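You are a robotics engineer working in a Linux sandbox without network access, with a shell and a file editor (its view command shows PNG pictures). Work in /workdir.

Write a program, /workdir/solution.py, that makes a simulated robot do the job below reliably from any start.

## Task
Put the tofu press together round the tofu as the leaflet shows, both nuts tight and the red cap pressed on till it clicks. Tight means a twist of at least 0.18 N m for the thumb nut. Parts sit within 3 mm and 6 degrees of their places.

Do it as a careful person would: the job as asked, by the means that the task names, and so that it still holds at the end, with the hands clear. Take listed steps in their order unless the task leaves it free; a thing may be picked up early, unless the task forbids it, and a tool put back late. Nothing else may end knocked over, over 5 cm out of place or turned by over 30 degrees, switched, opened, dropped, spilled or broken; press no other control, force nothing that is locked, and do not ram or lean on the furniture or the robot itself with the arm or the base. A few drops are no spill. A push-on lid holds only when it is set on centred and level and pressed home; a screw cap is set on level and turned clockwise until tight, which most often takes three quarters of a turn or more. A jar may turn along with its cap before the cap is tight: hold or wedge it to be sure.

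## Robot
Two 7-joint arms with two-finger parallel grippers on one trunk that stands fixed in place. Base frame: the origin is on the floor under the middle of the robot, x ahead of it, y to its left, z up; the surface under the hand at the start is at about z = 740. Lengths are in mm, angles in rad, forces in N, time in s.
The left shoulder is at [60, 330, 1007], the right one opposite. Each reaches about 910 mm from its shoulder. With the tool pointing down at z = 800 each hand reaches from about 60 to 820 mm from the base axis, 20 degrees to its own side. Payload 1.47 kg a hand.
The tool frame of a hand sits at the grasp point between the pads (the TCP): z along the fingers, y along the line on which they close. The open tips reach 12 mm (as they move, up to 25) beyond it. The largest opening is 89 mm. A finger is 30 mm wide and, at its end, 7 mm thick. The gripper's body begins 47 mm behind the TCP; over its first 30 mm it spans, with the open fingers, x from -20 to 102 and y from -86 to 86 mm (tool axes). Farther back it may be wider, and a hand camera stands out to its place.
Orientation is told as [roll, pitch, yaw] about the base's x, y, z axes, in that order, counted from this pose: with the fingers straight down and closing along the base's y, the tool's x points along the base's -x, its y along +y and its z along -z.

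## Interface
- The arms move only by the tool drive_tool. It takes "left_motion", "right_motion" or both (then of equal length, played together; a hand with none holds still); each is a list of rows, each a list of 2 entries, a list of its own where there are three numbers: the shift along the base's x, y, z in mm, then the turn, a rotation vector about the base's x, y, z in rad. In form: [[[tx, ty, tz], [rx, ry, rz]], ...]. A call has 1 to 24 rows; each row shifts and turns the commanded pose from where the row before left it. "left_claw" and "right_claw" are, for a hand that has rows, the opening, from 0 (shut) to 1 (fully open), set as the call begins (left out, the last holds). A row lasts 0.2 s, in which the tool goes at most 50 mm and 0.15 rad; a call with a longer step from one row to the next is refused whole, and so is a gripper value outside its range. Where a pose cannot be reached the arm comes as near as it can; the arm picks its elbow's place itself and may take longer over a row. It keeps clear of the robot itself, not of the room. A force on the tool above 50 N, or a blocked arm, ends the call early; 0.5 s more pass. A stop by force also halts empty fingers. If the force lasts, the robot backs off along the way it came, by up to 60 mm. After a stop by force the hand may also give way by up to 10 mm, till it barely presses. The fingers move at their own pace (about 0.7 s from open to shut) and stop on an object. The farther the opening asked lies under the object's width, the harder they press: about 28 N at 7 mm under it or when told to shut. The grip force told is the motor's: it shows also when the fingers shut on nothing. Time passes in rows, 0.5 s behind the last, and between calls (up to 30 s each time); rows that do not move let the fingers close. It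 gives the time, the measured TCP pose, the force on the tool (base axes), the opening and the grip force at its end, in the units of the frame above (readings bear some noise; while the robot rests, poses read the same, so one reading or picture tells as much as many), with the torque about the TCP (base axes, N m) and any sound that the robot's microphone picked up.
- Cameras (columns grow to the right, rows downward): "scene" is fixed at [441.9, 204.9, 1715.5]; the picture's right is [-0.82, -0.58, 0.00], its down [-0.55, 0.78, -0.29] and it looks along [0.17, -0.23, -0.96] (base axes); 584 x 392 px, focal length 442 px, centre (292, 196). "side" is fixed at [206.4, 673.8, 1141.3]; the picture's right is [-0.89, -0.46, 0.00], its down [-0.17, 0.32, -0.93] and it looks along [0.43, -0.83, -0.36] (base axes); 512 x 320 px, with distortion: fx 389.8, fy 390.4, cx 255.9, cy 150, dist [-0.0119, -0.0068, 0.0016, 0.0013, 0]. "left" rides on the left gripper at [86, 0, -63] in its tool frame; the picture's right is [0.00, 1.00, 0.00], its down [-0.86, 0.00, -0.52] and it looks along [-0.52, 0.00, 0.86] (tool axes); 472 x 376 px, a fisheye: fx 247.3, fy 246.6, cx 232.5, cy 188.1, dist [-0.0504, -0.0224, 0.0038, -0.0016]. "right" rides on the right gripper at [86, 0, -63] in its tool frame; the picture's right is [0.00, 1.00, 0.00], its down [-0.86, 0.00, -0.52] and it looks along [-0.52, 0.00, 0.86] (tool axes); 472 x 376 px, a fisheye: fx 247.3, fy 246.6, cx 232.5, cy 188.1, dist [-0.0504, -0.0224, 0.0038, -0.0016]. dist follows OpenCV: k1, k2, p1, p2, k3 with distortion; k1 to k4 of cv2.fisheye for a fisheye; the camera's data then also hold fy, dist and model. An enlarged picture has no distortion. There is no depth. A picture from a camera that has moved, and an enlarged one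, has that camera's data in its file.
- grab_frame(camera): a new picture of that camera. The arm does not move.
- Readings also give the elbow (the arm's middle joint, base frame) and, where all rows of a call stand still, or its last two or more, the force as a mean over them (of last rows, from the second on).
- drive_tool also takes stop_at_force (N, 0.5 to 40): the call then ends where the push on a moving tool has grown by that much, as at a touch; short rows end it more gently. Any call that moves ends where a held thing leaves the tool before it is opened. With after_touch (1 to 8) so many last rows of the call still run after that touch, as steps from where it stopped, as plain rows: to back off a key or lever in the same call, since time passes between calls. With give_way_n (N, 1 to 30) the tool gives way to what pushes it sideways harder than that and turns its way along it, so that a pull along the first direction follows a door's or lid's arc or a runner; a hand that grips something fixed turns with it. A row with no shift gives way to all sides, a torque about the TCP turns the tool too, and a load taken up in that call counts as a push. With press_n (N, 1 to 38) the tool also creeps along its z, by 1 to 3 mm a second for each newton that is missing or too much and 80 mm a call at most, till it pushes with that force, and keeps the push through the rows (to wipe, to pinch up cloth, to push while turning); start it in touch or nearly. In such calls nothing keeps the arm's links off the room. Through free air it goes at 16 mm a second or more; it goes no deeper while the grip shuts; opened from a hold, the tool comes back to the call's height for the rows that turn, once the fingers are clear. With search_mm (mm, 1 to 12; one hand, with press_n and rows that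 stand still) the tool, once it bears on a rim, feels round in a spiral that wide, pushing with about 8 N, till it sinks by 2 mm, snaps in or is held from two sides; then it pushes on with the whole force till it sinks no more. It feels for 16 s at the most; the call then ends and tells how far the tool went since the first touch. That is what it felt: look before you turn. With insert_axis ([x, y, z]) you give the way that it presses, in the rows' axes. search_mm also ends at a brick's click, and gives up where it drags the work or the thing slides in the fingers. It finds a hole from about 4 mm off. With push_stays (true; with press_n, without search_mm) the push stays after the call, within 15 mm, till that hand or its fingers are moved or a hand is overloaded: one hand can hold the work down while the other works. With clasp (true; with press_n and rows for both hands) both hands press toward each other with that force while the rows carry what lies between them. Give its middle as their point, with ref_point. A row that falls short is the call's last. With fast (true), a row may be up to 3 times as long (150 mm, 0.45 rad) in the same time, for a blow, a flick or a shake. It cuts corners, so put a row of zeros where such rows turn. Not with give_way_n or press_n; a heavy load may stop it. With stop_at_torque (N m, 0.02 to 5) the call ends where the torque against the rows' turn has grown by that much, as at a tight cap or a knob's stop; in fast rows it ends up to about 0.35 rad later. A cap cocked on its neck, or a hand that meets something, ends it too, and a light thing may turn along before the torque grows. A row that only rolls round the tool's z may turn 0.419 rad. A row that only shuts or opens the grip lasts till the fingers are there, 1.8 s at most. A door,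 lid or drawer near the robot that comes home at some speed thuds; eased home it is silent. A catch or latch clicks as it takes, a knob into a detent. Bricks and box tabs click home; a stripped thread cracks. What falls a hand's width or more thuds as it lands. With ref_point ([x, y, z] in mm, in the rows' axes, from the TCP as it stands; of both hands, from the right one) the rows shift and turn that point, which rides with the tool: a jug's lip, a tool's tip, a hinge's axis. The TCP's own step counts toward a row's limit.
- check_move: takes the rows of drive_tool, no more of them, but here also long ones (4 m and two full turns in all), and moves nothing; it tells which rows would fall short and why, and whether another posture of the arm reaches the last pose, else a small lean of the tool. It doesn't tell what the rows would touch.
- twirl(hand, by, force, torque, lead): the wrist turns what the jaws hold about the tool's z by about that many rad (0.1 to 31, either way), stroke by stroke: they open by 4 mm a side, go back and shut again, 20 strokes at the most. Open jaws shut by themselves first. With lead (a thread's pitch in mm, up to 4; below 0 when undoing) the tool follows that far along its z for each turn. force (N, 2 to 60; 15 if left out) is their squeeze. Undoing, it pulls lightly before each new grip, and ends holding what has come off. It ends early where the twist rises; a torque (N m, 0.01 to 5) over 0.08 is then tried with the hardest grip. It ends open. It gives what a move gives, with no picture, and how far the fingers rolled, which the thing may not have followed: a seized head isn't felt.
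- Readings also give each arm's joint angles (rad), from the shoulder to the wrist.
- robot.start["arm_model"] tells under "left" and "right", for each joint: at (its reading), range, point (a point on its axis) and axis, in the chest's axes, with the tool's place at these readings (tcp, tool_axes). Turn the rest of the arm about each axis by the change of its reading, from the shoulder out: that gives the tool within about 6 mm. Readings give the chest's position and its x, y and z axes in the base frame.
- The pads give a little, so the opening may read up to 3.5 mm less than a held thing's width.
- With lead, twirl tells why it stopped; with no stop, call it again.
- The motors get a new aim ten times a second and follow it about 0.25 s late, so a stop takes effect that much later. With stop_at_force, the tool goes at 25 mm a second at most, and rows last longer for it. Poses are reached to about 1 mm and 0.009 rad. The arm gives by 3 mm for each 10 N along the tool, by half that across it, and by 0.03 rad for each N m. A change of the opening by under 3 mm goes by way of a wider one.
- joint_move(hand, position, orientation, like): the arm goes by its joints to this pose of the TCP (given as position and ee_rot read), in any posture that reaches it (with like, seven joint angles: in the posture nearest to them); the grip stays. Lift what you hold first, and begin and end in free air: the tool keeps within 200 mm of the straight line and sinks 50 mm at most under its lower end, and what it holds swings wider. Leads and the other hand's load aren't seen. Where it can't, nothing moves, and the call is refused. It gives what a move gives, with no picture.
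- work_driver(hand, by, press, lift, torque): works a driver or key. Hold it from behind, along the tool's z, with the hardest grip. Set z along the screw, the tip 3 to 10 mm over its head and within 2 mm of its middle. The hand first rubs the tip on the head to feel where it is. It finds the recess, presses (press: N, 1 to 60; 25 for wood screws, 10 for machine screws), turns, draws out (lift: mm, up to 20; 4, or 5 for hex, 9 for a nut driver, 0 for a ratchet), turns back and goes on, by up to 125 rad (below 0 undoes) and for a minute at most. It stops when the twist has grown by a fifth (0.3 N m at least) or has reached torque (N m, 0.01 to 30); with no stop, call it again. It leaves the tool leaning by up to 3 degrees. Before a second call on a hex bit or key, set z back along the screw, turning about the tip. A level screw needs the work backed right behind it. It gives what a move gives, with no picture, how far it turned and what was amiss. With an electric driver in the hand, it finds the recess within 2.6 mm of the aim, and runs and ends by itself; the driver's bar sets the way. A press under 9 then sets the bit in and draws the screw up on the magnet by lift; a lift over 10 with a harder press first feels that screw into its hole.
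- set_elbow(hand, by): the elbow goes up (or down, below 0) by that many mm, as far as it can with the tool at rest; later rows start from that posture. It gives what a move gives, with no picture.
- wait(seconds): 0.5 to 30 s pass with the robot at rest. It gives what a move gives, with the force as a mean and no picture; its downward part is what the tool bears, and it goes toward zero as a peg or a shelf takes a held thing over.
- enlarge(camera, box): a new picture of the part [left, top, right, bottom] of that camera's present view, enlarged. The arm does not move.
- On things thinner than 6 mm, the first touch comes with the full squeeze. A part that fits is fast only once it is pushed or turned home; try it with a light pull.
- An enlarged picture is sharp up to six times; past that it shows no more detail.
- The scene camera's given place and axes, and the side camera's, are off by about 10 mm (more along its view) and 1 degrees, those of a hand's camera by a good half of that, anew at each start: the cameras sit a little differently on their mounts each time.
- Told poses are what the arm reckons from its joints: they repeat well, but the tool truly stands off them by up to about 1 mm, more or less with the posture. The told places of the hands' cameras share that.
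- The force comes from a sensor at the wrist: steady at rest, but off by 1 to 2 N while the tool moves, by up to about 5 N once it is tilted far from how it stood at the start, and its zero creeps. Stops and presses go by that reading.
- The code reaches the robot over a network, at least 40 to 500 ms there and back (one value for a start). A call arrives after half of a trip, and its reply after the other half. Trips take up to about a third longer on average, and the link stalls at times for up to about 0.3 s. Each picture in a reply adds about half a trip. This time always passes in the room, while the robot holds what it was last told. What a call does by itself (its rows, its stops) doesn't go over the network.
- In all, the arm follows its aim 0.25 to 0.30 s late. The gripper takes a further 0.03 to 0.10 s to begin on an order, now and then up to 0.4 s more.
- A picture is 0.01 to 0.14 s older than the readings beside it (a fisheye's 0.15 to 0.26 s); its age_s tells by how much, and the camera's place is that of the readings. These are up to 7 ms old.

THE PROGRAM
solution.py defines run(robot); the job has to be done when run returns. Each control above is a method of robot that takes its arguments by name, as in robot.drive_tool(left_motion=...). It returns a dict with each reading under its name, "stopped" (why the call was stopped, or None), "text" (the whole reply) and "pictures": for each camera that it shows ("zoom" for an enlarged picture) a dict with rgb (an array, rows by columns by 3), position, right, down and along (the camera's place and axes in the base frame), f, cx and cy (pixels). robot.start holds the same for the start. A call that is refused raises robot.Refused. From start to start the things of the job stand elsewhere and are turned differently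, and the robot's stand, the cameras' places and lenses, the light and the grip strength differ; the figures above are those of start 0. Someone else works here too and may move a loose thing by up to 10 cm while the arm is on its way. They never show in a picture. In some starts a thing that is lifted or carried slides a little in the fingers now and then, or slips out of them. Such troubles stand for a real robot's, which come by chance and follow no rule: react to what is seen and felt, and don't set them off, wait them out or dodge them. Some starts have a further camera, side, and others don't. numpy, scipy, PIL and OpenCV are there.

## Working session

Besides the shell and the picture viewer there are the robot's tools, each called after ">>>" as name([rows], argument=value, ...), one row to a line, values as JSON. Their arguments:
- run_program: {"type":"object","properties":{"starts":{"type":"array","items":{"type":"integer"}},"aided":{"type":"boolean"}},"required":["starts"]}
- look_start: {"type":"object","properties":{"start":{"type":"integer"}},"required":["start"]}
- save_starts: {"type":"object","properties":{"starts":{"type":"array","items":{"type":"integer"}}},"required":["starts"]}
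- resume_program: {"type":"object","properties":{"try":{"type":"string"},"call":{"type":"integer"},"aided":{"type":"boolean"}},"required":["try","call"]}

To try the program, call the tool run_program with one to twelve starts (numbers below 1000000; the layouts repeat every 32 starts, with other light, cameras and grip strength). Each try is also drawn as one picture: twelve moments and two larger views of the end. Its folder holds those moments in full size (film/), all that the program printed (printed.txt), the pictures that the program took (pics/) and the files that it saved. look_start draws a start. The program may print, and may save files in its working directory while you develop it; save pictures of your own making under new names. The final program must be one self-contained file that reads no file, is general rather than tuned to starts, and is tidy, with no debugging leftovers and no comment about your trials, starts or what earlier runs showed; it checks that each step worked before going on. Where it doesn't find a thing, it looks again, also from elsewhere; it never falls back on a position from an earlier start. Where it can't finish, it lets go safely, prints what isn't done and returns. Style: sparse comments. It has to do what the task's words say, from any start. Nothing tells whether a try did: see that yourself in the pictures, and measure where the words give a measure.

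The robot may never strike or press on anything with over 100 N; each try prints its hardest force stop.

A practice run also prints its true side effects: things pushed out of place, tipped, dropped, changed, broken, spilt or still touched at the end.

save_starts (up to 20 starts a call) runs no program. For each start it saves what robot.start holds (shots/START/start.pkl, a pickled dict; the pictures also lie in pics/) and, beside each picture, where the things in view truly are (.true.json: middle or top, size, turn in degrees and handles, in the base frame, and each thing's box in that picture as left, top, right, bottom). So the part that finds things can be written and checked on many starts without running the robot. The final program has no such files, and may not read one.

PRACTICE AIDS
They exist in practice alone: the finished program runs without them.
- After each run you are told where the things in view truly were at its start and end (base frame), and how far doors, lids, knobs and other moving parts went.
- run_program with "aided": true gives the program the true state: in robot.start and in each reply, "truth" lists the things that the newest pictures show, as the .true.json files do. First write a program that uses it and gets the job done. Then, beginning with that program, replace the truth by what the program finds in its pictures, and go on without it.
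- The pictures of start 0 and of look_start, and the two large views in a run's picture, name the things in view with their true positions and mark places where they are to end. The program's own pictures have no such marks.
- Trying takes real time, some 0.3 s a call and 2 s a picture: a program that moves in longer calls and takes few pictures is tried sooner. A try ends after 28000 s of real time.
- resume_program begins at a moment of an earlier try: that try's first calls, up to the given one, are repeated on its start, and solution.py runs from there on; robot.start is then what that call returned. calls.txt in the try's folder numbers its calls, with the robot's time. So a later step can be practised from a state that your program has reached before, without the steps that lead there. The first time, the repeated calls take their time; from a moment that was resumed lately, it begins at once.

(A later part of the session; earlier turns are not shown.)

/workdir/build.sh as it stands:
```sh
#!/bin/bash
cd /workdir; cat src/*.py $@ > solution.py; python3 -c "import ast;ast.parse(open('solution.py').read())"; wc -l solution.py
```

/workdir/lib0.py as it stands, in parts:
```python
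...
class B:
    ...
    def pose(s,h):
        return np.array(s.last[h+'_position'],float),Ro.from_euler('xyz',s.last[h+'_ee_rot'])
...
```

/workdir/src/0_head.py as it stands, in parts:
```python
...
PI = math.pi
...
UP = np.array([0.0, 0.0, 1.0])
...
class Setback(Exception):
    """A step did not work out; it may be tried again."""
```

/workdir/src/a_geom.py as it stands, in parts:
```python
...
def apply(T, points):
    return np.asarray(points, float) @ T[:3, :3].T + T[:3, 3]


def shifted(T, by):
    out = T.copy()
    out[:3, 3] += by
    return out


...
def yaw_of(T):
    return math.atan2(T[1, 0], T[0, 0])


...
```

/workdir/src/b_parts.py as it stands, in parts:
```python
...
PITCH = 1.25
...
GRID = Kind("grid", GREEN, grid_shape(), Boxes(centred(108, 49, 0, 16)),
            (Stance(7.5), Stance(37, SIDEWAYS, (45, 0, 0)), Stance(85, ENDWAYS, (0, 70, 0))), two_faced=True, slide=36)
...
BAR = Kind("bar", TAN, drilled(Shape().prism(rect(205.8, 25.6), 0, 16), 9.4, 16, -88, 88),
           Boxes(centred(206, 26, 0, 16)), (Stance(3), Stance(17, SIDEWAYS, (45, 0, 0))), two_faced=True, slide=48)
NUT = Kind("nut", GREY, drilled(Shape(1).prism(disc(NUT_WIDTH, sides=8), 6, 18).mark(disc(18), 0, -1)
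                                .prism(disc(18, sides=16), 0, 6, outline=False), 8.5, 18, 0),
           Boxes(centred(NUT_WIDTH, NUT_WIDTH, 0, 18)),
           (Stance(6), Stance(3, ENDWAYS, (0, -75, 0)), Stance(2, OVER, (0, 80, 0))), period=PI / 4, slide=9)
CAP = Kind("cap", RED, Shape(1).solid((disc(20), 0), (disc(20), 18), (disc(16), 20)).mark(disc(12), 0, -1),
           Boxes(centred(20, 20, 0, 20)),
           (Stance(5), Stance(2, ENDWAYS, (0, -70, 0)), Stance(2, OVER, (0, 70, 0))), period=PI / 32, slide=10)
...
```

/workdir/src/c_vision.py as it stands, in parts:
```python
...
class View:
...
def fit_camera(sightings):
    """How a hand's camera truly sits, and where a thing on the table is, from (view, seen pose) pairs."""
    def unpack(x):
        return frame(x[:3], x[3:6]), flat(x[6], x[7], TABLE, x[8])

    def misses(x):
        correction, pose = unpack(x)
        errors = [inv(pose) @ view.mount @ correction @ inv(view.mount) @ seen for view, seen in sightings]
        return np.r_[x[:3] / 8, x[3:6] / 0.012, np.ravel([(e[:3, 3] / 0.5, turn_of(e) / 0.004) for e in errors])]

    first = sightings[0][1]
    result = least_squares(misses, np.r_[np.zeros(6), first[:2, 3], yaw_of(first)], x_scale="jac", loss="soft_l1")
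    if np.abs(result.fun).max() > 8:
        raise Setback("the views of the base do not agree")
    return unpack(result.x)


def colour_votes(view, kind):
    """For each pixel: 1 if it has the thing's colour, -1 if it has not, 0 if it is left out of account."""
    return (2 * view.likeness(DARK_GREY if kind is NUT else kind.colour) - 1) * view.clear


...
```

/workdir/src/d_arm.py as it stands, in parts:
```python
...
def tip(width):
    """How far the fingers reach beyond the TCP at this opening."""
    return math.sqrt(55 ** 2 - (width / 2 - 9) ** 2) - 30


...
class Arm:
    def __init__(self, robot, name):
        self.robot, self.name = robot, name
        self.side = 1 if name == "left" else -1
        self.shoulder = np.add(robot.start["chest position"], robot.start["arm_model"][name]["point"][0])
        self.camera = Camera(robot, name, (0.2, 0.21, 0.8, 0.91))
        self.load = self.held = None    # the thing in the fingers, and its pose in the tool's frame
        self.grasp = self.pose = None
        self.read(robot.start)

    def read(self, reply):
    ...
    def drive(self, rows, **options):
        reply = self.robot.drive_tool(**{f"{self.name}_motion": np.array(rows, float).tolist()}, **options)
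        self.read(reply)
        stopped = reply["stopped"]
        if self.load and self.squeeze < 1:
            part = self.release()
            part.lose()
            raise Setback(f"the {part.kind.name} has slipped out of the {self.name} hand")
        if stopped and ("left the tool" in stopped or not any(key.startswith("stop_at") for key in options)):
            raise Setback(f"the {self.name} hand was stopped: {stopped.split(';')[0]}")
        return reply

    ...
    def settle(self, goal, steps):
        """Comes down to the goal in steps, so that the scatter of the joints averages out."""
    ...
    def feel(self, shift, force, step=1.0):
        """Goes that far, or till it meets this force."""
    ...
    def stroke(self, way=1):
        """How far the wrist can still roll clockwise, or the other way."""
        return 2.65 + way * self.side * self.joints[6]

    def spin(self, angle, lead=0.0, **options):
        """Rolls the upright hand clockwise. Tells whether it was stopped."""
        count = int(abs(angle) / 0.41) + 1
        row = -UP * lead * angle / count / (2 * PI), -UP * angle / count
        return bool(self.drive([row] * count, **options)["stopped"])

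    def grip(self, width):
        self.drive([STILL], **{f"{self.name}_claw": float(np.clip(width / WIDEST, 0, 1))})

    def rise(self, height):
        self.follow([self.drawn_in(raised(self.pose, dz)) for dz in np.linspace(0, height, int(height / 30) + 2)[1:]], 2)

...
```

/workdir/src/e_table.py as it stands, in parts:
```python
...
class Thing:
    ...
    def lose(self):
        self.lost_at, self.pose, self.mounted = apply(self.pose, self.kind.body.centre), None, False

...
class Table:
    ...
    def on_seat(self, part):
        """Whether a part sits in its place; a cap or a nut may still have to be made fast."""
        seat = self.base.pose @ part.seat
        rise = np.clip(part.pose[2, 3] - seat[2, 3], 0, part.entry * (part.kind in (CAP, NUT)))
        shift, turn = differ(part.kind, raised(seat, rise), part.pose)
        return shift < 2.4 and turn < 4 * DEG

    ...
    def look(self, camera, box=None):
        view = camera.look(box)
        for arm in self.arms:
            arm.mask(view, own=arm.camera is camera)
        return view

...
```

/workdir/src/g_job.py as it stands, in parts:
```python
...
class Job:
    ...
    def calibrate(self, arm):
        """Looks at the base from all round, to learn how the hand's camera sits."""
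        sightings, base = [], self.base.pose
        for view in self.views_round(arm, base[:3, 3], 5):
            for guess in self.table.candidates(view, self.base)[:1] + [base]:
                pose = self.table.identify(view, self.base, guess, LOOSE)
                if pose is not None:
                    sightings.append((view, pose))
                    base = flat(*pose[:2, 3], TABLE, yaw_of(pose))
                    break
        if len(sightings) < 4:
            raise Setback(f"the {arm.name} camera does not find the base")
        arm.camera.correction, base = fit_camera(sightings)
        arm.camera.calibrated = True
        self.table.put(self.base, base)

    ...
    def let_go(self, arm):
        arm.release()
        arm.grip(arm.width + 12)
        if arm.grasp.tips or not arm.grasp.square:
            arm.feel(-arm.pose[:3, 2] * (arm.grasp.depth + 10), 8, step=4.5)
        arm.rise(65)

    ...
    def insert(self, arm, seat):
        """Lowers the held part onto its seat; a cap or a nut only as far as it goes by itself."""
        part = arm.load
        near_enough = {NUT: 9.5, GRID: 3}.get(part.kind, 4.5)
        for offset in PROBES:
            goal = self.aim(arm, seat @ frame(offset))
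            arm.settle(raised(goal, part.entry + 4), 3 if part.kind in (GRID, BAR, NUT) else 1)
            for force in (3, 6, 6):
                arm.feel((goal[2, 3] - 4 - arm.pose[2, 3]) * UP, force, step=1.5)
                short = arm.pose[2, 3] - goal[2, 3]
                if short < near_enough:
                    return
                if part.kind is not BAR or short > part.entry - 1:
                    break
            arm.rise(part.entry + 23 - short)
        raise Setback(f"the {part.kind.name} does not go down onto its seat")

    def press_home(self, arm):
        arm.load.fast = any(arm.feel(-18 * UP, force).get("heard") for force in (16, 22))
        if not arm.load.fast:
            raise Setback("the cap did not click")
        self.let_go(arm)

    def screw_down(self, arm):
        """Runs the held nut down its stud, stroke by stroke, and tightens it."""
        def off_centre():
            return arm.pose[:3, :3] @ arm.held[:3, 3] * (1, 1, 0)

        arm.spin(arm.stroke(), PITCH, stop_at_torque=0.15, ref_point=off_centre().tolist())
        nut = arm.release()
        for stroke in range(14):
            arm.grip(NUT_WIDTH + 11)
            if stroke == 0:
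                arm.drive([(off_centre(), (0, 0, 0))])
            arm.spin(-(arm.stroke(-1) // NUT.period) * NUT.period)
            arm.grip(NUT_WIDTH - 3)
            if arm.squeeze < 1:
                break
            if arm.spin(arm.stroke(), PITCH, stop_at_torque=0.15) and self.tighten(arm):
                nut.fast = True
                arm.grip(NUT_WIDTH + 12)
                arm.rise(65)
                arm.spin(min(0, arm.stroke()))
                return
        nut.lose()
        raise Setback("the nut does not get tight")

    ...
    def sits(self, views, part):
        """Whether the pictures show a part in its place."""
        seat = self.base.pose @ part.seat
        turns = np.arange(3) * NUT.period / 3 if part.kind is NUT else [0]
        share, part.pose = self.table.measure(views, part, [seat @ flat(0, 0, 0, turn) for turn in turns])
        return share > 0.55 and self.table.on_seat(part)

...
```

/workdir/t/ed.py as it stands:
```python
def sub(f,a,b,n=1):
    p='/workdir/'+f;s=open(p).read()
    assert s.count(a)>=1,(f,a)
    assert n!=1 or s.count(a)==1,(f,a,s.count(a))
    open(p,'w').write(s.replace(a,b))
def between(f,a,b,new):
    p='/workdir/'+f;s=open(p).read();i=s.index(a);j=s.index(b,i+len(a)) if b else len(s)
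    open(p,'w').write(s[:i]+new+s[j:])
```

```bash
cd /workdir && cat > /tmp/p1.py <<'EOF'
exec(open('t/ed.py').read())
sub('src/g_job.py','near_enough = {NUT: 9.5, GRID: 3}.get(part.kind, 4.5)','near_enough = {CAP: 9.5, NUT: 9.5, GRID: 2}.get(part.kind, 4.5)')
sub('src/g_job.py','for force in (3, 6, 6):','for force in (3, 8, 8):')
sub('src/g_job.py','if part.kind is not BAR or short > part.entry - 1:','if part.kind not in (GRID, BAR) or short > part.entry - 1:')
between('src/g_job.py','    def press_home(self, arm):','    def screw_down','''    def press_home(self, arm):
        """Pushes the held cap on till it clicks. If the fingers slide along it instead, they press on its top."""
        cap, arm.clicked = arm.load, False
        arm.grip(0)
        arm.feel(-23 * UP, 16)
        self.let_go(arm)
        if not arm.clicked and self.sits([self.table.look(arm.camera)], cap):
            arm.grip(0)
            lowest = apply(arm.pose, (np.clip(-100 * arm.pose[2, 0], -13, 13), 0, tip(0)))
            arm.settle(shifted(arm.pose, apply(cap.pose, (0, 0, 27)) - lowest), 1)
            arm.feel(-34 * UP, 25, step=1.5)
            arm.rise(45)
            arm.grip(36)
        if not arm.clicked:
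            cap.lose()
            raise Setback("the cap did not click")
        cap.fast = True

''')
sub('src/d_arm.py','''        self.grasp = self.pose = None
''','''        self.grasp = self.pose = None
        self.clicked = False
''')
sub('src/d_arm.py','''        stopped = reply["stopped"]
''','''        self.clicked |= any(sound in str(reply.get("heard")) for sound in ("click", "snap"))
        stopped = reply["stopped"]
''')
sub('src/d_arm.py','count = int(abs(angle) / 0.41) + 1','count = int(abs(angle) / (0.14 if "ref_point" in options else 0.41)) + 1')
sub('src/g_job.py','arm.spin(arm.stroke(), PITCH, stop_at_torque=0.15, ref_point','arm.spin(min(arm.stroke(), PI), PITCH, stop_at_torque=0.15, ref_point')
sub('src/e_table.py','shift < 2.4 and','shift < 2.7 and')
sub('src/g_job.py','''        if len(sightings) < 4:
            raise Setback(f"the {arm.name} camera does not find the base")
''','')
between('src/c_vision.py','    first = sightings[0][1]','def colour_votes','''    while len(sightings) >= 4:
        first = sightings[0][1]
        result = least_squares(misses, np.r_[np.zeros(6), first[:2, 3], yaw_of(first)], x_scale="jac", loss="soft_l1")
        worst = np.abs(result.fun).reshape(-1, 6).max(1)
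        if worst.max() < 8:
            return unpack(result.x)
        del sightings[worst[1:].argmax()]
    raise Setback("too few views of the base agree")


''')
EOF
python3 /tmp/p1.py && grep -h "claw': 0.0" runs/021_start38/trace.txt | cut -c1-160; grep -n -B32 "do not agree" runs/021_start32/trace.txt | grep "fit base\|SETB" | cut -c1-170;  grep -n -B32 "do not agree" runs/021_start39/trace.txt | grep "fit base\|SETB" | cut -c1-170; awk '/-- screw_down/{f=1} /-- verify/{if(f)exit} f' runs/021_start38/trace.txt | sed 's/ el \[[^]]*\]//' | cut -c1-200
```

```text
[308 564s]   . r 1 [0. 0. 0.] {'right_claw': 0.0} [470.2, -113.8, 894.4] F [0.1, -0.4, 0.0] M -0.07 w 32.4 26.3 j7 -1.691 el [ 0.19  0.07  0.3   2.19 -0.03  0.8
[396 707s]   . r 1 [0. 0. 0.] {'right_claw': 0.0} [607.1, -220.8, 896.2] F [0.4, 0.4, 0.1] M -0.07 w 31.7 26.2 j7 -2.004 el [-0.18  0.39  0.43  1.79 -0.19  1.  
16-[12 16s]    fit base 0.64 [639.1 -23.8 731.3] 90.2 [ 0.6 -1.9] d [ 5.8  1.5 -8.7] err [-5.1  4.  -8.2] -179.8 tilt 2/0
17-[12 16s]    fit base 0.60 [639.2 -23.6 730.8] 90.1 [ 0.5 -2.1] d [ 0.1  0.2 -0.5] err [-5.2  3.8 -8.7] -179.9 tilt 2/0
18-[12 16s]    fit base 0.88 [635.3 -25.6 737.9] -90.0 [-0.1 -0.6] d [-3.9 -1.8  6.6] err [-9.9  3.6 -1.6] -0.0 tilt 1/0
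25-[17 28s]    fit base 0.68 [651.  -34.7 746.4] 90.0 [-0.3  0.1] d [-4.4 -0.3  6.4] err [ 5.6 -4.5  6.9] -180.0 tilt 0/0
26-[17 28s]    fit base 0.67 [651.  -34.7 746.4] 90.0 [-0.3  0.1] d [ 0.  0. -0.] err [ 5.6 -4.5  6.9] -180.0 tilt 0/0
27-[17 28s]    fit base 0.97 [651.  -34.7 746.4] -89.9 [-0.4  0. ] d [-0. -0. -0.] err [ 5.5 -4.6  6.9] 0.1 tilt 0/0
30-[19 32s]    fit base 0.57 [642.8 -36.8 747. ] 90.1 [1.7 0.4] d [-2.2  4.2  7. ] err [-0.3 -6.3  7.5] -179.9 tilt 2/0
31-[19 32s]    fit base 0.57 [642.6 -36.8 747.2] 90.1 [2.  0.3] d [-0.1  0.   0.2] err [ 0.  -6.3  7.7] -179.9 tilt 2/0
32-[19 32s]    fit base 0.92 [643.  -36.8 746.2] -89.9 [0.1 0.2] d [ 0.3 -0.  -0.8] err [-1.8 -6.6  6.7] 0.1 tilt 0/0
35-[21 37s]    fit base 0.75 [631.1 -28.8 737.3] -89.9 [0.3 0.1] d [-2.2 -1.9 -2.7] err [-13.5   1.4  -2.2] 0.1 tilt 0/0
36-[21 37s]    fit base 0.76 [631.1 -28.8 737.2] -89.9 [0.4 0.1] d [-0.1 -0.  -0.1] err [-13.5   1.4  -2.3] 0.1 tilt 0/0
37-[21 37s]    fit base 0.61 [630.4 -28.2 735.4] 90.3 [2.  0.6] d [-0.7  0.6 -1.9] err [-12.3   2.5  -4.1] -179.7 tilt 2/0
40-[23 42s]    fit base 0.95 [641.5 -22.8 746. ] -89.9 [ 0.2 -0.2] d [ 6.5 -1.9  6. ] err [-3.3  7.1  6.5] 0.1 tilt 0/0
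44-[26 47s]    fit base 0.60 [649.6 -21.3 745.6] 90.1 [-0.1  0.5] d [ 0.5 -1.5  5.6] err [4.5 9.2 6.1] -179.9 tilt 0/0
45-[26 47s]    fit base 0.58 [649.6 -21.3 745.6] 90.1 [-0.1  0.5] d [-0.  -0.   0.1] err [4.5 9.3 6.1] -179.9 tilt 1/0
46-[26 47s]    fit base 0.79 [649.7 -23.2 746.4] -89.9 [ 0.  -0.3] d [ 0.  -1.9  0.8] err [4.7 6.5 6.9] 0.1 tilt 0/0
47:[26 47s] !! SETBACK the views of the base do not agree
12-[8 10s]    fit base 0.93 [513.4  -5.3 734.5] -25.5 [-0.7  0.6] d [ 1.3  1.8 -5.5] err [13.5 -8.6 -5. ] 0.5 tilt 1/0
13-[8 10s]    fit base 0.94 [513.5  -5.2 734.3] -25.5 [-0.8  0.5] d [ 0.1  0.  -0.2] err [13.5 -8.6 -5.3] 0.5 tilt 1/0
14-[8 10s]    fit base 0.65 [513.4  -5.2 734.2] 154.6 [-0.3  0.6] d [ 0.   0.  -0.2] err [14.1 -8.5 -5.3] -179.4 tilt 1/0
21-[13 19s]    fit base 0.57 [501.9   4.7 736.4] 154.3 [0.1 0.5] d [ 6.3  0.8 -3.6] err [ 3.1  1.3 -3.1] -179.7 tilt 0/0
22-[13 19s]    fit base 0.62 [500.    5.5 736.8] 154.2 [0.3 0.9] d [-2.   0.8  0.3] err [ 1.3  2.6 -2.8] -179.8 tilt 1/0
23-[13 19s]    fit base 0.75 [501.9   4.7 736.4] -25.8 [0.2 0.6] d [0. 0. 0.] err [ 3.2  1.4 -3.1] 0.2 tilt 1/0
26-[15 24s]    fit base 0.94 [502.6  -0.2 745.4] -25.7 [-0.1 -0. ] d [ 5.4 -4.4  5.4] err [ 3.5 -4.3  5.9] 0.3 tilt 0/0
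31-[19 30s]    fit base 0.94 [503.8   4.9 745.4] -25.7 [-0.1 -0.2] d [3.2 0.6 5.4] err [4.8 0.6 5.9] 0.3 tilt 0/0
35-[22 35s]    fit base 0.93 [499.1   8.9 745.8] -25.7 [ 0.1 -0.2] d [-1.4  0.   5.8] err [0.2 4.7 6.3] 0.3 tilt 0/0
36-[22 35s]    fit base 0.93 [499.1   8.9 745.8] -25.7 [ 0.2 -0.2] d [-0.  0.  0.] err [0.3 4.7 6.3] 0.3 tilt 0/0
37-[22 35s]    fit base 0.57 [499.    8.9 745.7] 154.3 [ 0.1 -0.3] d [-0.1  0.  -0.1] err [0.1 4.5 6.2] -179.7 tilt 0/0
41-[25 40s]    fit base 0.91 [494.2   6.  745.8] -25.6 [ 0.3 -0.1] d [-0.9  0.7  5.8] err [-4.5  1.9  6.3] 0.4 tilt 0/0
42-[25 40s]    fit base 0.91 [494.2   6.  745.9] -25.6 [ 0.3 -0.1] d [-0.  0.  0.] err [-4.5  1.9  6.4] 0.4 tilt 0/0
43-[25 40s]    fit base 0.59 [494.1   6.2 745.6] 154.2 [0.  0.2] d [-0.1  0.2 -0.3] err [-4.9  2.5  6.1] -179.8 tilt 0/0
44:[25 40s] !! SETBACK the views of the base do not agree
191-[120 199s]    fit base 0.74 [502.5   6.9 743.4] 154.4 [-0.2  0.9] d [-2.5 -0.9  3.4] err [3.3 4.  3.9] -179.6 tilt 1/0
192-[120 199s]    fit base 0.73 [502.5   6.9 743.4] 154.4 [-0.1  1.1] d [-0.  0.  0.] err [3.4 4.1 3.9] -179.6 tilt 1/0
193-[120 199s]    fit base 0.90 [503.    6.6 743.2] -25.6 [-0.5  0.1] d [ 0.5 -0.3 -0.2] err [3.4 2.7 3.7] 0.4 tilt 1/0
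196-[122 204s]    fit base 0.64 [507.9  15.3 731.9] 154.5 [-0.2 -0.3] d [ 8.1  2.4 -8.1] err [ 8.6 11.  -7.6] -179.5 tilt 0/0
197-[122 204s]    fit base 0.65 [508.   15.4 731.6] 154.5 [-0.3 -0.5] d [ 0.2  0.1 -0.3] err [ 8.6 10.9 -7.9] -179.5 tilt 1/0
198-[122 204s]    fit base 0.72 [507.8  15.3 732. ] -25.5 [-0.2 -0.2] d [-0.1  0.   0.1] err [ 8.5 11.1 -7.5] 0.5 tilt 0/0
201-[124 208s]    fit base 0.64 [496.2   5.9 744.3] 154.5 [0.4 0.4] d [ 1.  -1.6  4.3] err [-2.3  2.4  4.8] -179.5 tilt 1/0
202-[124 208s]    fit base 0.64 [496.2   5.9 744.3] 154.5 [0.4 0.5] d [-0. -0.  0.] err [-2.3  2.4  4.8] -179.5 tilt 1/0
203-[124 208s]    fit base 0.92 [496.1   6.  744.3] -25.5 [ 0.1 -0.3] d [-0.1  0.1 -0. ] err [-2.8  1.7  4.8] 0.5 tilt 0/0
206-[126 213s]    fit base 0.93 [496.8   1.9 744.2] -25.5 [ 0.2 -0.1] d [0.9 4.1 4.2] err [-1.9 -2.2  4.7] 0.5 tilt 0/0
207-[126 213s]    fit base 0.93 [496.8   1.9 744.2] -25.5 [ 0.2 -0.1] d [-0. -0. -0.] err [-1.9 -2.2  4.7] 0.5 tilt 0/0
208-[126 213s]    fit base 0.69 [496.8   1.9 744.2] 154.5 [ 0.2 -0.2] d [ 0. -0. -0.] err [-2.  -2.3  4.7] -179.5 tilt 0/0
211-[128 218s]    fit base 0.92 [500.5   1.2 744.4] -25.5 [0.1 0.2] d [-1.2  1.8  4.4] err [ 1.7 -2.5  4.9] 0.5 tilt 0/0
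212-[128 218s]    fit base 0.92 [500.5   1.2 744.4] -25.5 [0.1 0.3] d [-0. -0. -0.] err [ 1.7 -2.5  4.9] 0.5 tilt 0/0
213-[128 218s]    fit base 0.66 [500.4   1.2 744.3] 154.5 [-0.   0.2] d [-0.1  0.  -0. ] err [ 1.4 -2.5  4.8] -179.5 tilt 0/0
214:[128 218s] !! SETBACK the views of the base do not agree
[273 493s] -- screw_down right real 755 cpu 119
[274 496s]   . r 12 [ 0.   0.  -0.9] {'stop_at_torque': 0.1} [469.7, -113.2, 903.9] F [1.4, -2.3, 0.0] M 0.04 w 31.2 19.9 j7 2.642 
[275 497s]   . r 1 [0. 0. 0.] {'right_claw': 42.4} [469.4, -112.8, 903.8] F [-0.3, 0.0, 0.2] M 0.0 w 42.7 0.0 j7 2.644 
[276 498s]   . r 1 [ 0.6 -0.2  0. ]  [469.4, -112.7, 903.9] F [-0.3, -0.1, 0.2] M 0.0 w 42.7 0.0 j7 2.644 
[277 501s]   . r 12 [0. 0. 0.]  [469.7, -112.7, 903.5] F [-0.3, 0.4, 0.2] M 0.0 w 42.7 0.0 j7 -2.058 
[278 502s]   . r 1 [0. 0. 0.] {'right_claw': 28.4} [469.7, -112.9, 903.8] F [-0.3, -0.2, 0.4] M 0.0 w 31.2 8.4 j7 -2.056 
[279 506s]   . r 12 [ 0.   0.  -0.9] {'stop_at_torque': 0.1} [470.3, -113.0, 903.0] F [-0.7, 0.1, 0.2] M 0.01 w 31.2 7.8 j7 2.634 
[280 507s]   . r 1 [0. 0. 0.] {'right_claw': 42.4} [470.3, -113.0, 903.1] F [-0.2, 0.2, 0.1] M 0.0 w 42.0 0.1 j7 2.632 
[281 510s]   . r 12 [0. 0. 0.]  [470.5, -112.7, 902.5] F [0.0, 0.1, 0.1] M -0.01 w 42.0 0.0 j7 -2.07 
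[282 511s]   . r 1 [0. 0. 0.] {'right_claw': 28.4} [470.3, -112.9, 902.6] F [-0.2, 0.0, 0.1] M 0.0 w 31.2 8.5 j7 -2.066 
[283 514s]   . r 12 [ 0.   0.  -0.9] {'stop_at_torque': 0.1} [470.2, -112.8, 901.1] F [-0.3, 0.2, 0.1] M 0.03 w 31.2 8.4 j7 2.642 
[284 515s]   . r 1 [0. 0. 0.] {'right_claw': 42.4} [470.3, -112.8, 901.1] F [-0.3, 0.1, 0.1] M 0.01 w 42.0 0.1 j7 2.642 
[285 518s]   . r 12 [0. 0. 0.]  [469.7, -113.1, 901.0] F [0.1, -0.1, 0.3] M -0.02 w 42.0 0.0 j7 -2.065 
[286 519s]   . r 1 [0. 0. 0.] {'right_claw': 28.4} [469.7, -112.9, 900.9] F [0.2, 0.6, 0.1] M 0.0 w 31.2 8.1 j7 -2.061 
[287 522s]   . r 12 [ 0.   0.  -0.9] {'stop_at_torque': 0.1} [470.0, -112.8, 900.4] F [-0.3, 0.2, 0.0] M -0.01 w 31.2 7.7 j7 2.642 
[288 524s]   . r 1 [0. 0. 0.] {'right_claw': 42.4} [470.0, -112.8, 900.4] F [-0.1, 0.1, 0.0] M -0.01 w 42.0 0.1 j7 2.641 
[289 527s]   . r 12 [0. 0. 0.]  [469.5, -112.5, 900.6] F [0.1, 0.0, 0.1] M 0.0 w 42.0 0.1 j7 -2.063 
[290 528s]   . r 1 [0. 0. 0.] {'right_claw': 28.4} [469.5, -112.5, 899.7] F [0.2, 0.0, 0.2] M 0.01 w 31.2 7.7 j7 -2.063 
[291 531s]   . r 12 [ 0.   0.  -0.9] {'stop_at_torque': 0.1} [470.0, -113.2, 898.8] F [-0.5, 0.0, 0.0] M -0.03 w 31.2 8.2 j7 2.635 
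[292 532s]   . r 1 [0. 0. 0.] {'right_claw': 42.4} [470.0, -113.2, 898.9] F [0.2, -0.1, 0.1] M 0.0 w 42.0 0.0 j7 2.637 
[293 535s]   . r 12 [0. 0. 0.]  [469.6, -113.2, 898.7] F [-0.1, 0.0, -0.1] M -0.01 w 42.0 0.2 j7 -2.065 
[294 536s]   . r 1 [0. 0. 0.] {'right_claw': 28.4} [469.9, -113.1, 898.8] F [0.0, 0.1, 0.1] M 0.0 w 31.2 8.3 j7 -2.063 
[295 539s]   . r 12 [ 0.   0.  -0.9] {'stop_at_torque': 0.1} [470.0, -112.9, 898.0] F [0.1, 0.0, 0.1] M -0.01 w 31.2 8.5 j7 2.642 
[296 540s]   . r 1 [0. 0. 0.] {'right_claw': 42.4} [470.0, -112.8, 898.0] F [0.1, 0.1, 0.0] M 0.0 w 42.0 0.1 j7 2.635 
[297 544s]   . r 12 [0. 0. 0.]  [469.7, -112.6, 897.9] F [0.1, 0.1, 0.2] M 0.0 w 42.0 0.0 j7 -2.068 
[298 545s]   . r 1 [0. 0. 0.] {'right_claw': 28.4} [469.7, -113.0, 897.9] F [-0.6, -0.9, 0.3] M 0.02 w 31.2 8.9 j7 -2.065 
[299 548s]   . r 12 [ 0.   0.  -0.9] {'stop_at_torque': 0.1} [469.9, -112.9, 896.9] F [0.1, 0.2, 0.5] M -0.03 w 31.2 8.4 j7 2.642 
[300 549s]   . r 1 [0. 0. 0.] {'right_claw': 42.4} [469.9, -113.0, 896.8] F [0.0, -0.2, -0.2] M 0.0 w 42.0 0.0 j7 2.639 
[301 552s]   . r 12 [0. 0. 0.]  [470.3, -113.0, 896.1] F [0.1, 0.0, -0.1] M 0.0 w 42.0 0.0 j7 -2.061 
[302 553s]   . r 1 [0. 0. 0.] {'right_claw': 28.4} [469.4, -113.1, 896.1] F [-1.6, -0.9, 0.3] M -0.02 w 31.2 8.1 j7 -2.058 
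[303 556s]   . r 12 [ 0.   0.  -0.9] {'stop_at_torque': 0.1} [469.6, -113.1, 895.3] F [0.3, 0.5, 0.1] M -0.05 w 31.2 8.1 j7 2.639 
[304 557s]   . r 1 [0. 0. 0.] {'right_claw': 42.4} [469.6, -113.1, 895.3] F [0.1, 0.3, -0.1] M 0.0 w 42.0 0.1 j7 2.639 
[305 560s]   . r 12 [0. 0. 0.]  [470.3, -112.9, 894.8] F [0.3, -0.1, -0.3] M -0.01 w 42.0 0.1 j7 -2.059 
[306 561s]   . r 1 [0. 0. 0.] {'right_claw': 28.4} [469.8, -113.2, 895.1] F [-1.0, -0.8, 0.3] M 0.01 w 31.2 8.0 j7 -2.058 
[307 562s]   . r 12 [ 0.   0.  -0.9] {'stop_at_torque': 0.1} [470.2, -113.8, 894.4] F [0.9, -0.8, -0.1] M -0.05 w 32.4 10.7 j7 -1.695 stopped in row 3 (right hand): the torque gre
[307 562s] -- tighten right real 870 cpu 119
[308 564s]   . r 1 [0. 0. 0.] {'right_claw': 0.0} [470.2, -113.8, 894.4] F [0.1, -0.4, 0.0] M -0.07 w 32.4 26.3 j7 -1.691 
[309 565s]   . r 1 [0. 0. 0.]  [470.1, -113.8, 894.3] F [-0.1, -0.1, -0.1] M 0.04 w 31.7 24.8 j7 -1.641 
[310 566s]   . r 1 [0. 0. 0.]  [470.0, -113.7, 894.2] F [-1.0, -2.2, 0.0] M 0.34 w 31.2 24.3 j7 -1.581 
[311 567s]   . r 1 [0. 0. 0.]  [470.2, -113.0, 894.3] F [0.1, -1.3, 0.0] M 0.4 w 31.2 24.5 j7 -1.525 
[312 568s]   . r 1 [0. 0. 0.]  [470.2, -112.9, 894.3] F [1.6, 0.1, -0.4] M 0.38 w 31.2 24.6 j7 -1.464 
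[313 570s]   . r 1 [0. 0. 0.]  [470.1, -112.7, 894.3] F [1.2, 1.2, 0.2] M 0.35 w 31.7 24.9 j7 -1.4 
[314 571s]   . r 1 [0. 0. 0.]  [470.2, -112.6, 894.3] F [2.4, 1.7, -1.0] M 0.53 w 31.7 24.4 j7 -1.349 
[315 572s]   . r 1 [0. 0. 0.]  [470.4, -112.6, 894.6] F [3.7, 2.0, -1.6] M 0.55 w 31.7 24.8 j7 -1.293 
[316 574s]   . r 1 [0. 0. 0.] {'right_claw': 43.4} [470.7, -112.3, 892.1] F [-0.1, -0.1, -0.1] M 0.0 w 43.7 0.1 j7 -1.269 
[317 576s]   . r 5 [ 0.  0. 65.]  [470.0, -113.0, 959.9] F [0.2, 0.0, 0.0] M -0.02 w 43.7 0.0 j7 -1.297 
[318 577s]   . r 1 [0. 0. 0.]  [470.0, -113.0, 959.7] F [0.2, 0.1, 0.0] M -0.01 w 43.7 0.1 j7 -1.297 
```

```bash
cd /workdir && cat t/debug.py > /tmp/dbg_cap.py && cat >> /tmp/dbg_cap.py <<'EOF'
_feel = Arm.feel
Arm.feel = lambda s, shift, force, step=1.0: _feel(s, shift, 2 if force == 16 else force, step)
_init = Job.__init__
def _i(s, r):
    _init(s, r); s.parts = s.parts[:1]
Job.__init__ = _i
EOF
./build.sh /tmp/dbg_cap.py; grep -h -A400 "== mount cap" runs/02[01]_*/trace.txt | grep -m0 x; for d in runs/02[01]_*; do echo -n "$d "; awk '/== mount cap/{f=1} /-- insert/{if(f)exit} f&&/chose/{l=$0} END{print l}' $d/trace.txt; done
```

```text
1852 solution.py
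runs/020_start0 [55 98s] chose right tilt 0 cost 0.00 open 38 
runs/020_start1 [96 175s] chose left tilt 0 cost 0.00 open 38 
runs/020_start10 [79 119s] chose right tilt -5 cost 0.09 open 38 
runs/020_start14 [68 103s] chose right tilt 15 cost 0.26 open 38 
runs/020_start3 [44 71s] chose right tilt 0 cost 0.00 open 38 
runs/020_start4 [100 176s] chose right tilt 0 cost 0.00 open 38 
runs/020_start45 [103 156s] chose right tilt 0 cost 0.00 open 38 
runs/020_start47 [44 67s] chose right tilt 0 cost 0.00 open 38 
runs/020_start5 [58 91s] chose right tilt 0 cost 0.00 open 38 
runs/020_start6 [41 84s] chose right tilt -5 cost 0.09 open 38 
runs/020_start7 [47 77s] chose right tilt 0 cost 0.00 open 38 
runs/020_start9 [71 133s] chose right tilt 0 cost 0.00 open 38 
runs/021_start32 [69 136s] chose right tilt 0 cost 0.00 open 38 
runs/021_start33 [90 157s] chose left tilt 0 cost 0.00 open 38 
runs/021_start34 [58 106s] chose left tilt 0 cost 0.00 open 38 
runs/021_start35 [43 73s] chose right tilt 0 cost 0.00 open 38 
runs/021_start36 [82 138s] chose right tilt 0 cost 0.00 open 38 
runs/021_start37 [50 84s] chose right tilt 0 cost 0.00 open 38 
runs/021_start38 [40 81s] chose right tilt -5 cost 0.09 open 38 
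runs/021_start39 [64 110s] chose right tilt 0 cost 0.00 open 38 
runs/021_start40 [49 76s] chose right tilt -5 cost 0.09 open 38 
runs/021_start41 [61 128s] chose right tilt 0 cost 0.00 open 38 
runs/021_start42 [62 111s] chose right tilt -5 cost 0.09 open 38 
runs/021_start43 [66 127s] chose right tilt 0 cost 0.00 open 38 
```

>>> run_program(starts=[14,38,35], aided=true)

```text
start 14: the program ran to its end; ended at 141 s after 88 calls; force stops 0; side effects: none; picture: runs/022_start14/film.png
truly, at the start (base frame, mm): press base middle [705.0, -111.0, 807.0], turned 44.0 degrees; drain grid middle [535.0, 190.0, 748.0], turned 28.0 degrees; firm tofu block middle [678.0, 338.0, 762.0], turned -90.0 degrees; tofu mould middle [487.0, -257.0, 769.0], turned 100.0 degrees; press plate middle [421.0, -100.0, 757.0], turned -83.0 degrees; cross bar middle [793.0, 153.0, 748.0], turned -76.0 degrees; thumb nut middle [506.0, 312.0, 749.0], turned -52.0 degrees; thumb nut middle [711.0, -359.0, 749.0], turned -115.0 degrees; spout cap middle [799.0, -295.0, 750.0], turned -50.0 degrees; tofu dish middle [686.0, 330.0, 745.0], turned -87.0 degrees
truly, at the end (base frame, mm): press base middle [648.0, -140.0, 807.0], turned 58.0 degrees; drain grid middle [535.0, 190.0, 748.0], turned 28.0 degrees; firm tofu block middle [678.0, 338.0, 762.0], turned -90.0 degrees; tofu mould middle [487.0, -257.0, 769.0], turned 100.0 degrees; press plate middle [421.0, -100.0, 757.0], turned -83.0 degrees; cross bar middle [793.0, 153.0, 748.0], turned -76.0 degrees; thumb nut middle [506.0, 312.0, 749.0], turned -52.0 degrees; thumb nut middle [711.0, -359.0, 749.0], turned -115.0 degrees; spout cap middle [715.0, -123.0, 780.0], turned -34.0 degrees
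The press is put together.
calls 88 pictures 29 sim 141 real 161 cpu 19

start 38: the program ran to its end; ended at 132 s after 72 calls; force stops 0; side effects: none; picture: runs/022_start38/film.png
truly, at the start (base frame, mm): press base middle [545.0, -161.0, 807.0], turned 142.0 degrees; drain grid middle [559.0, 147.0, 748.0], turned -100.0 degrees; firm tofu block middle [716.0, 397.0, 758.0], turned 86.0 degrees; tofu mould middle [829.0, -416.0, 769.0], turned -38.0 degrees; press plate middle [577.0, -355.0, 757.0], turned -16.0 degrees; cross bar middle [765.0, -105.0, 748.0], turned -90.0 degrees; thumb nut middle [539.0, 9.0, 749.0], turned -125.0 degrees; thumb nut middle [793.0, -258.0, 749.0], turned -40.0 degrees; spout cap middle [677.0, -409.0, 750.0], turned -91.0 degrees; tofu dish middle [745.0, 160.0, 745.0], turned -90.0 degrees
truly, at the end (base frame, mm): press base middle [545.0, -161.0, 807.0], turned 142.0 degrees; drain grid middle [559.0, 147.0, 748.0], turned -100.0 degrees; firm tofu block middle [716.0, 397.0, 758.0], turned 86.0 degrees; tofu mould middle [829.0, -416.0, 769.0], turned -38.0 degrees; press plate middle [577.0, -355.0, 757.0], turned -16.0 degrees; cross bar middle [765.0, -105.0, 748.0], turned -90.0 degrees; thumb nut middle [539.0, 9.0, 749.0], turned -125.0 degrees; thumb nut middle [793.0, -258.0, 749.0], turned -40.0 degrees; spout cap middle [536.0, -92.0, 780.0], turned -1.0 degrees
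The press is put together.
calls 72 pictures 26 sim 132 real 165 cpu 36

start 35: the program ran to its end; ended at 124 s after 74 calls; force stops 0; side effects: none; picture: runs/022_start35/film.png
truly, at the start (base frame, mm): press base middle [522.0, -9.0, 807.0], turned -135.0 degrees; drain grid middle [424.0, 209.0, 748.0], turned -157.0 degrees; firm tofu block middle [624.0, 371.0, 758.0], turned 154.0 degrees; tofu mould middle [415.0, -279.0, 769.0], turned -118.0 degrees; press plate middle [773.0, 56.0, 757.0], turned 174.0 degrees; cross bar middle [711.0, -147.0, 748.0], turned -77.0 degrees; thumb nut middle [489.0, 296.0, 749.0], turned -15.0 degrees; thumb nut middle [900.0, -193.0, 749.0], turned 81.0 degrees; spout cap middle [599.0, -222.0, 750.0], turned -145.0 degrees; tofu dish middle [695.0, 210.0, 745.0], turned -90.0 degrees
truly, at the end (base frame, mm): press base middle [522.0, -9.0, 807.0], turned -135.0 degrees; drain grid middle [424.0, 209.0, 748.0], turned -157.0 degrees; firm tofu block middle [624.0, 371.0, 758.0], turned 154.0 degrees; tofu mould middle [415.0, -279.0, 769.0], turned -118.0 degrees; press plate middle [773.0, 56.0, 757.0], turned 174.0 degrees; cross bar middle [711.0, -147.0, 748.0], turned -77.0 degrees; thumb nut middle [489.0, 296.0, 749.0], turned -15.0 degrees; thumb nut middle [900.0, -193.0, 749.0], turned 81.0 degrees; spout cap middle [453.0, -11.0, 780.0], turned -142.0 degrees
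The press is put together.
calls 74 pictures 26 sim 124 real 151 cpu 30
```

```bash
cd /workdir && for s in 14 38 35; do tail -22 runs/022_start$s/trace.txt | sed 's/ el \[[^]]*\]//' | cut -c1-220; echo; done
```

```text
[73 115s]   . r 2 [ 0.   0.  -1.9]  [715.7, -122.3, 817.3] F [-0.2, 0.4, 0.2] M -0.02 w 19.9 18.9 j7 -0.873 
[74 118s]   . r 12 [  0.    0.  -17.8] {'stop_at_force': 3} [716.2, -122.3, 804.9] F [-0.4, 0.4, 0.1] M -0.02 w 19.9 18.8 j7 -0.876 stopped in row 11 (right hand): the force on 
[75 119s]   . r 1 [0. 0. 0.] {'right_claw': 0.0} [716.2, -122.4, 804.9] F [-0.2, 0.2, 0.2] M -0.01 w 19.9 27.9 j7 -0.876 
[76 120s]   . r 24 [  0.   0. -23.] {'stop_at_force': 2} [716.2, -122.4, 804.9] F [-0.3, 0.5, 0.6] M -0.02 w 19.9 27.6 j7 -0.876 stopped in row 3 (right hand): the force on t
[77 122s]   . r 1 [0. 0. 0.] {'right_claw': 31.9} [716.2, -122.5, 804.9] F [-0.1, 0.3, 0.5] M -0.01 w 31.9 0.3 j7 -0.876 
[78 123s]   . r 5 [ 0.  0. 65.]  [716.2, -122.2, 870.3] F [-0.3, 0.5, 0.3] M -0.02 w 31.9 0.0 j7 -0.846 
[79 123s] look right v028
[79 123s]    moved spout cap [ 716. -123.  781.] -33.0 0
[79 123s]    fit cap 1.00 [ 715.5 -123.2  769.9] 56.3 [-0. -0.] d [-0.1 -0.8 -0. ] err [-0.5 -0.2 -1.1] -0.7 tilt 0/0
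[80 125s]   . r 1 [0. 0. 0.] {'right_claw': 0.0} [716.1, -122.2, 870.0] F [-0.2, 0.0, 0.3] M 0.0 w 0.0 21.7 j7 -0.846 
[81 126s]   . r 3 [  2.7   4.3 -44.3]  [718.2, -117.9, 826.2] F [-0.3, -0.2, 0.1] M -0.01 w 0.0 21.5 j7 -0.857 
[82 128s]   . r 2 [ 0.3 -0.  -2.3]  [718.6, -117.9, 823.7] F [-0.2, 0.0, 0.3] M 0.0 w 0.0 21.9 j7 -0.857 
[83 132s]   . r 23 [  0.   0. -34.] {'stop_at_force': 25} [719.4, -118.0, 817.4] F [-1.1, 0.0, 2.5] M -0.01 w 0.0 22.5 j7 -0.857 stopped in row 17 (right hand): the force on  heard: snap
[84 133s]   . r 4 [ 0.  0. 45.]  [718.5, -118.2, 862.0] F [-0.2, 0.3, 0.1] M -0.01 w 0.0 21.7 j7 -0.838 
[85 135s]   . r 1 [0. 0. 0.] {'right_claw': 36.0} [718.5, -118.2, 861.8] F [-0.2, 0.2, 0.0] M -0.01 w 35.9 0.1 j7 -0.838 
[85 135s] -- verify right cap real 156 cpu 19
[86 135s] look right v029
[86 135s]    fit base 0.96 [ 647.8 -139.1  739.8] 57.7 [-0.  -0.1] d [-0.4 -0.  -0. ] err [-0.3  0.8  0.3] -0.3 tilt 0/0
[86 135s]    fit cap 1.00 [ 715.3 -122.7  769.9] 55.6 [-0.1 -0.1] d [ 0.1 -0.3 -0. ] err [ 0.3  0.3 -0.1] -0.4 tilt 0/0
[86 135s] -- clear_hands real 157 cpu 19
[87 138s]   . r 13 [-306.8 -206.7   63.2]  [411.3, -324.8, 925.0] F [-0.4, -0.2, -0.1] M -0.01 w 35.9 0.0 j7 -0.721 
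[88 141s]   . r 8 [-111.1  -75.2   82. ]  [300.9, -399.9, 1006.9] F [-0.3, -0.1, 0.3] M -0.01 w 35.9 0.1 j7 -0.74 

[57 110s]   . r 13 [  0.    0.  -18.2] {'stop_at_force': 3} [535.8, -90.9, 809.5] F [0.2, -0.1, 0.2] M 0.01 w 19.2 16.8 j7 0.737 stopped in row 5 (right hand): the force on t
[58 111s]   . r 1 [0. 0. 0.] {'right_claw': 0.0} [535.8, -90.9, 809.6] F [0.1, 0.2, 0.2] M 0.0 w 19.2 28.3 j7 0.737 
[59 113s]   . r 24 [  0.   0. -23.] {'stop_at_force': 2} [536.0, -91.1, 809.3] F [-0.1, -0.1, 0.6] M 0.01 w 19.2 27.8 j7 0.737 stopped in row 4 (right hand): the force on t
[60 114s]   . r 1 [0. 0. 0.] {'right_claw': 31.2} [535.2, -90.7, 809.5] F [-0.1, 0.1, 0.0] M 0.01 w 31.7 0.1 j7 0.738 
[61 115s]   . r 5 [ 0.  0. 65.]  [534.8, -91.3, 874.4] F [0.0, 0.2, 0.0] M -0.01 w 31.7 0.0 j7 0.73 
[62 115s] look right v025
[62 115s]    moved spout cap [536. -92. 781.] -1.0 0
[62 115s]    fit cap 1.00 [535.3 -91.6 770.2] 145.6 [ 0. -0.] d [-0.  -0.2 -0. ] err [-0.7  0.4 -0.8] 0.3 tilt 0/0
[63 117s]   . r 1 [0. 0. 0.] {'right_claw': 0.0} [534.8, -91.3, 874.3] F [-0.2, 0.2, 0.1] M 0.0 w 0.0 22.8 j7 0.73 
[64 118s]   . r 4 [ -5.5   1.5 -50.2]  [529.7, -89.8, 824.6] F [0.0, 0.2, 0.1] M 0.01 w 0.0 22.4 j7 0.74 
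[65 120s]   . r 2 [-0.2  0.  -2.3]  [529.5, -89.8, 822.5] F [-0.1, 0.5, 0.0] M 0.01 w 0.0 22.6 j7 0.74 
[66 123s]   . r 23 [  0.   0. -34.] {'stop_at_force': 25} [530.1, -89.0, 815.7] F [-2.1, -0.2, 2.8] M 0.01 w 0.0 23.0 j7 0.745 stopped in row 14 (right hand): the force on  heard: snap
[67 125s]   . r 4 [ 0.  0. 45.]  [529.2, -89.4, 859.7] F [0.0, 0.3, 0.0] M 0.0 w 0.0 22.7 j7 0.735 
[68 126s]   . r 1 [0. 0. 0.] {'right_claw': 36.0} [529.3, -89.3, 859.7] F [-0.3, 0.3, 0.1] M -0.01 w 36.0 0.0 j7 0.735 
[68 126s] -- verify right cap real 159 cpu 36
[69 126s] look right v026
[69 126s]    fit base 0.94 [ 546.1 -160.1  740.2] 142.2 [ 0. -0.] d [0.6 0.  0. ] err [1.1 0.9 0.7] 0.2 tilt 0/0
[69 126s]    fit cap 1.00 [536.3 -91.6 770.2] 142.8 [ 0. -0.] d [ 0.3 -0.3 -0. ] err [0.3 0.4 0.2] -2.4 tilt 0/0
[69 126s] -- clear_hands real 160 cpu 36
[70 129s]   . r 9 [-133.8 -181.3   65.3]  [395.7, -271.1, 925.1] F [-0.2, 0.3, 0.2] M -0.01 w 36.0 0.1 j7 0.853 
[71 130s]   . r 3 [-57.5 -77.2  -0.1]  [337.9, -347.9, 924.9] F [0.0, 0.3, 0.1] M 0.0 w 36.0 0.1 j7 0.853 
[72 132s]   . r 6 [-37.9 -52.2  82.2]  [300.5, -400.5, 1007.0] F [-0.1, 0.2, 0.3] M 0.01 w 36.0 0.1 j7 0.838 

[59 101s]   . r 1 [0. 0. 0.] {'right_claw': 0.0} [453.7, -11.3, 807.4] F [-0.6, 0.0, 0.4] M 0.01 w 20.0 27.9 j7 2.686 
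[60 102s]   . r 24 [  0.   0. -23.] {'stop_at_force': 2} [453.7, -11.2, 807.4] F [-0.7, 0.1, 0.5] M 0.01 w 20.0 28.1 j7 2.686 stopped in row 3 (right hand): the force on t
[61 103s]   . r 1 [0. 0. 0.] {'right_claw': 32.0} [453.7, -11.3, 807.4] F [-0.6, 0.0, 0.4] M 0.01 w 32.1 0.1 j7 2.686 
[62 105s]   . r 5 [ 0.  0. 65.]  [453.3, -11.6, 872.4] F [-0.5, 0.2, 0.3] M 0.01 w 32.1 0.1 j7 2.667 
[63 105s] look right v025
[63 105s]    moved spout cap [453. -11. 781.] -142.0 0
[63 105s]    fit cap 1.00 [453.1 -11.  770. ] -132.3 [0. 0.] d [-0.1  0.6  0. ] err [ 0.1  0.  -1. ] -1.6 tilt 0/0
[64 106s]   . r 1 [0. 0. 0.] {'right_claw': 0.0} [453.3, -11.6, 872.5] F [-0.4, 0.2, 0.3] M 0.01 w 0.0 22.1 j7 2.667 
[65 108s]   . r 4 [ -0.1   0.4 -49.2]  [453.3, -10.8, 823.2] F [-0.7, 0.1, 0.2] M 0.01 w 0.0 21.8 j7 2.681 
[66 109s]   . r 2 [-0.1 -0.2 -2. ]  [453.3, -10.9, 821.3] F [-0.5, 0.1, 0.3] M 0.0 w 0.0 21.9 j7 2.681 
[67 113s]   . r 23 [  0.   0. -34.] {'stop_at_force': 25} [453.6, -11.0, 814.1] F [-1.0, -0.6, 2.1] M 0.01 w 0.0 22.2 j7 2.683 stopped in row 14 (right hand): the force on  heard: snap
[68 114s]   . r 4 [ 0.  0. 45.]  [452.9, -11.4, 859.1] F [-0.4, 0.0, 0.2] M 0.0 w 0.0 21.8 j7 2.669 
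[69 115s]   . r 1 [0. 0. 0.] {'right_claw': 36.0} [452.9, -11.4, 859.1] F [-0.4, -0.1, 0.2] M 0.0 w 35.9 0.1 j7 2.669 
[69 115s] -- verify right cap real 143 cpu 29
[70 115s] look right v026
[70 115s]    fit base 0.89 [522.6  -9.8 739.9] -134.7 [0.  0.1] d [-0.1  0.  -0.1] err [ 0.6 -0.7  0.4] 0.3 tilt 0/0
[70 115s]    fit cap 1.00 [453.2 -11.6 769.9] -132.9 [0.  0.1] d [ 0.1 -0.  -0. ] err [ 0.2 -0.6 -0.1] -2.1 tilt 0/0
[70 115s] -- clear_hands real 145 cpu 30
[71 118s]   . r 8 [ -70.6 -179.4   65.9]  [382.0, -190.8, 925.0] F [-0.7, 0.3, 0.5] M 0.01 w 35.9 0.0 j7 2.545 
[72 120s]   . r 3 [-35.  -89.6   0. ]  [346.9, -279.9, 925.0] F [-0.3, 0.1, 0.1] M 0.0 w 35.9 0.0 j7 2.456 
[73 122s]   . r 4 [-35.1 -90.2  82.1]  [312.9, -369.8, 1007.9] F [-0.5, 0.2, 0.1] M 0.0 w 35.9 0.0 j7 2.337 
[74 124s]   . r 4 [-12.9 -30.2  -0.8]  [299.6, -400.3, 1006.8] F [-0.5, 0.1, 0.3] M 0.01 w 35.9 0.1 j7 2.283 
```

```bash
cd /workdir && ./build.sh t/debug.py && cp -r src bak/v2e
```

```text
1846 solution.py
```

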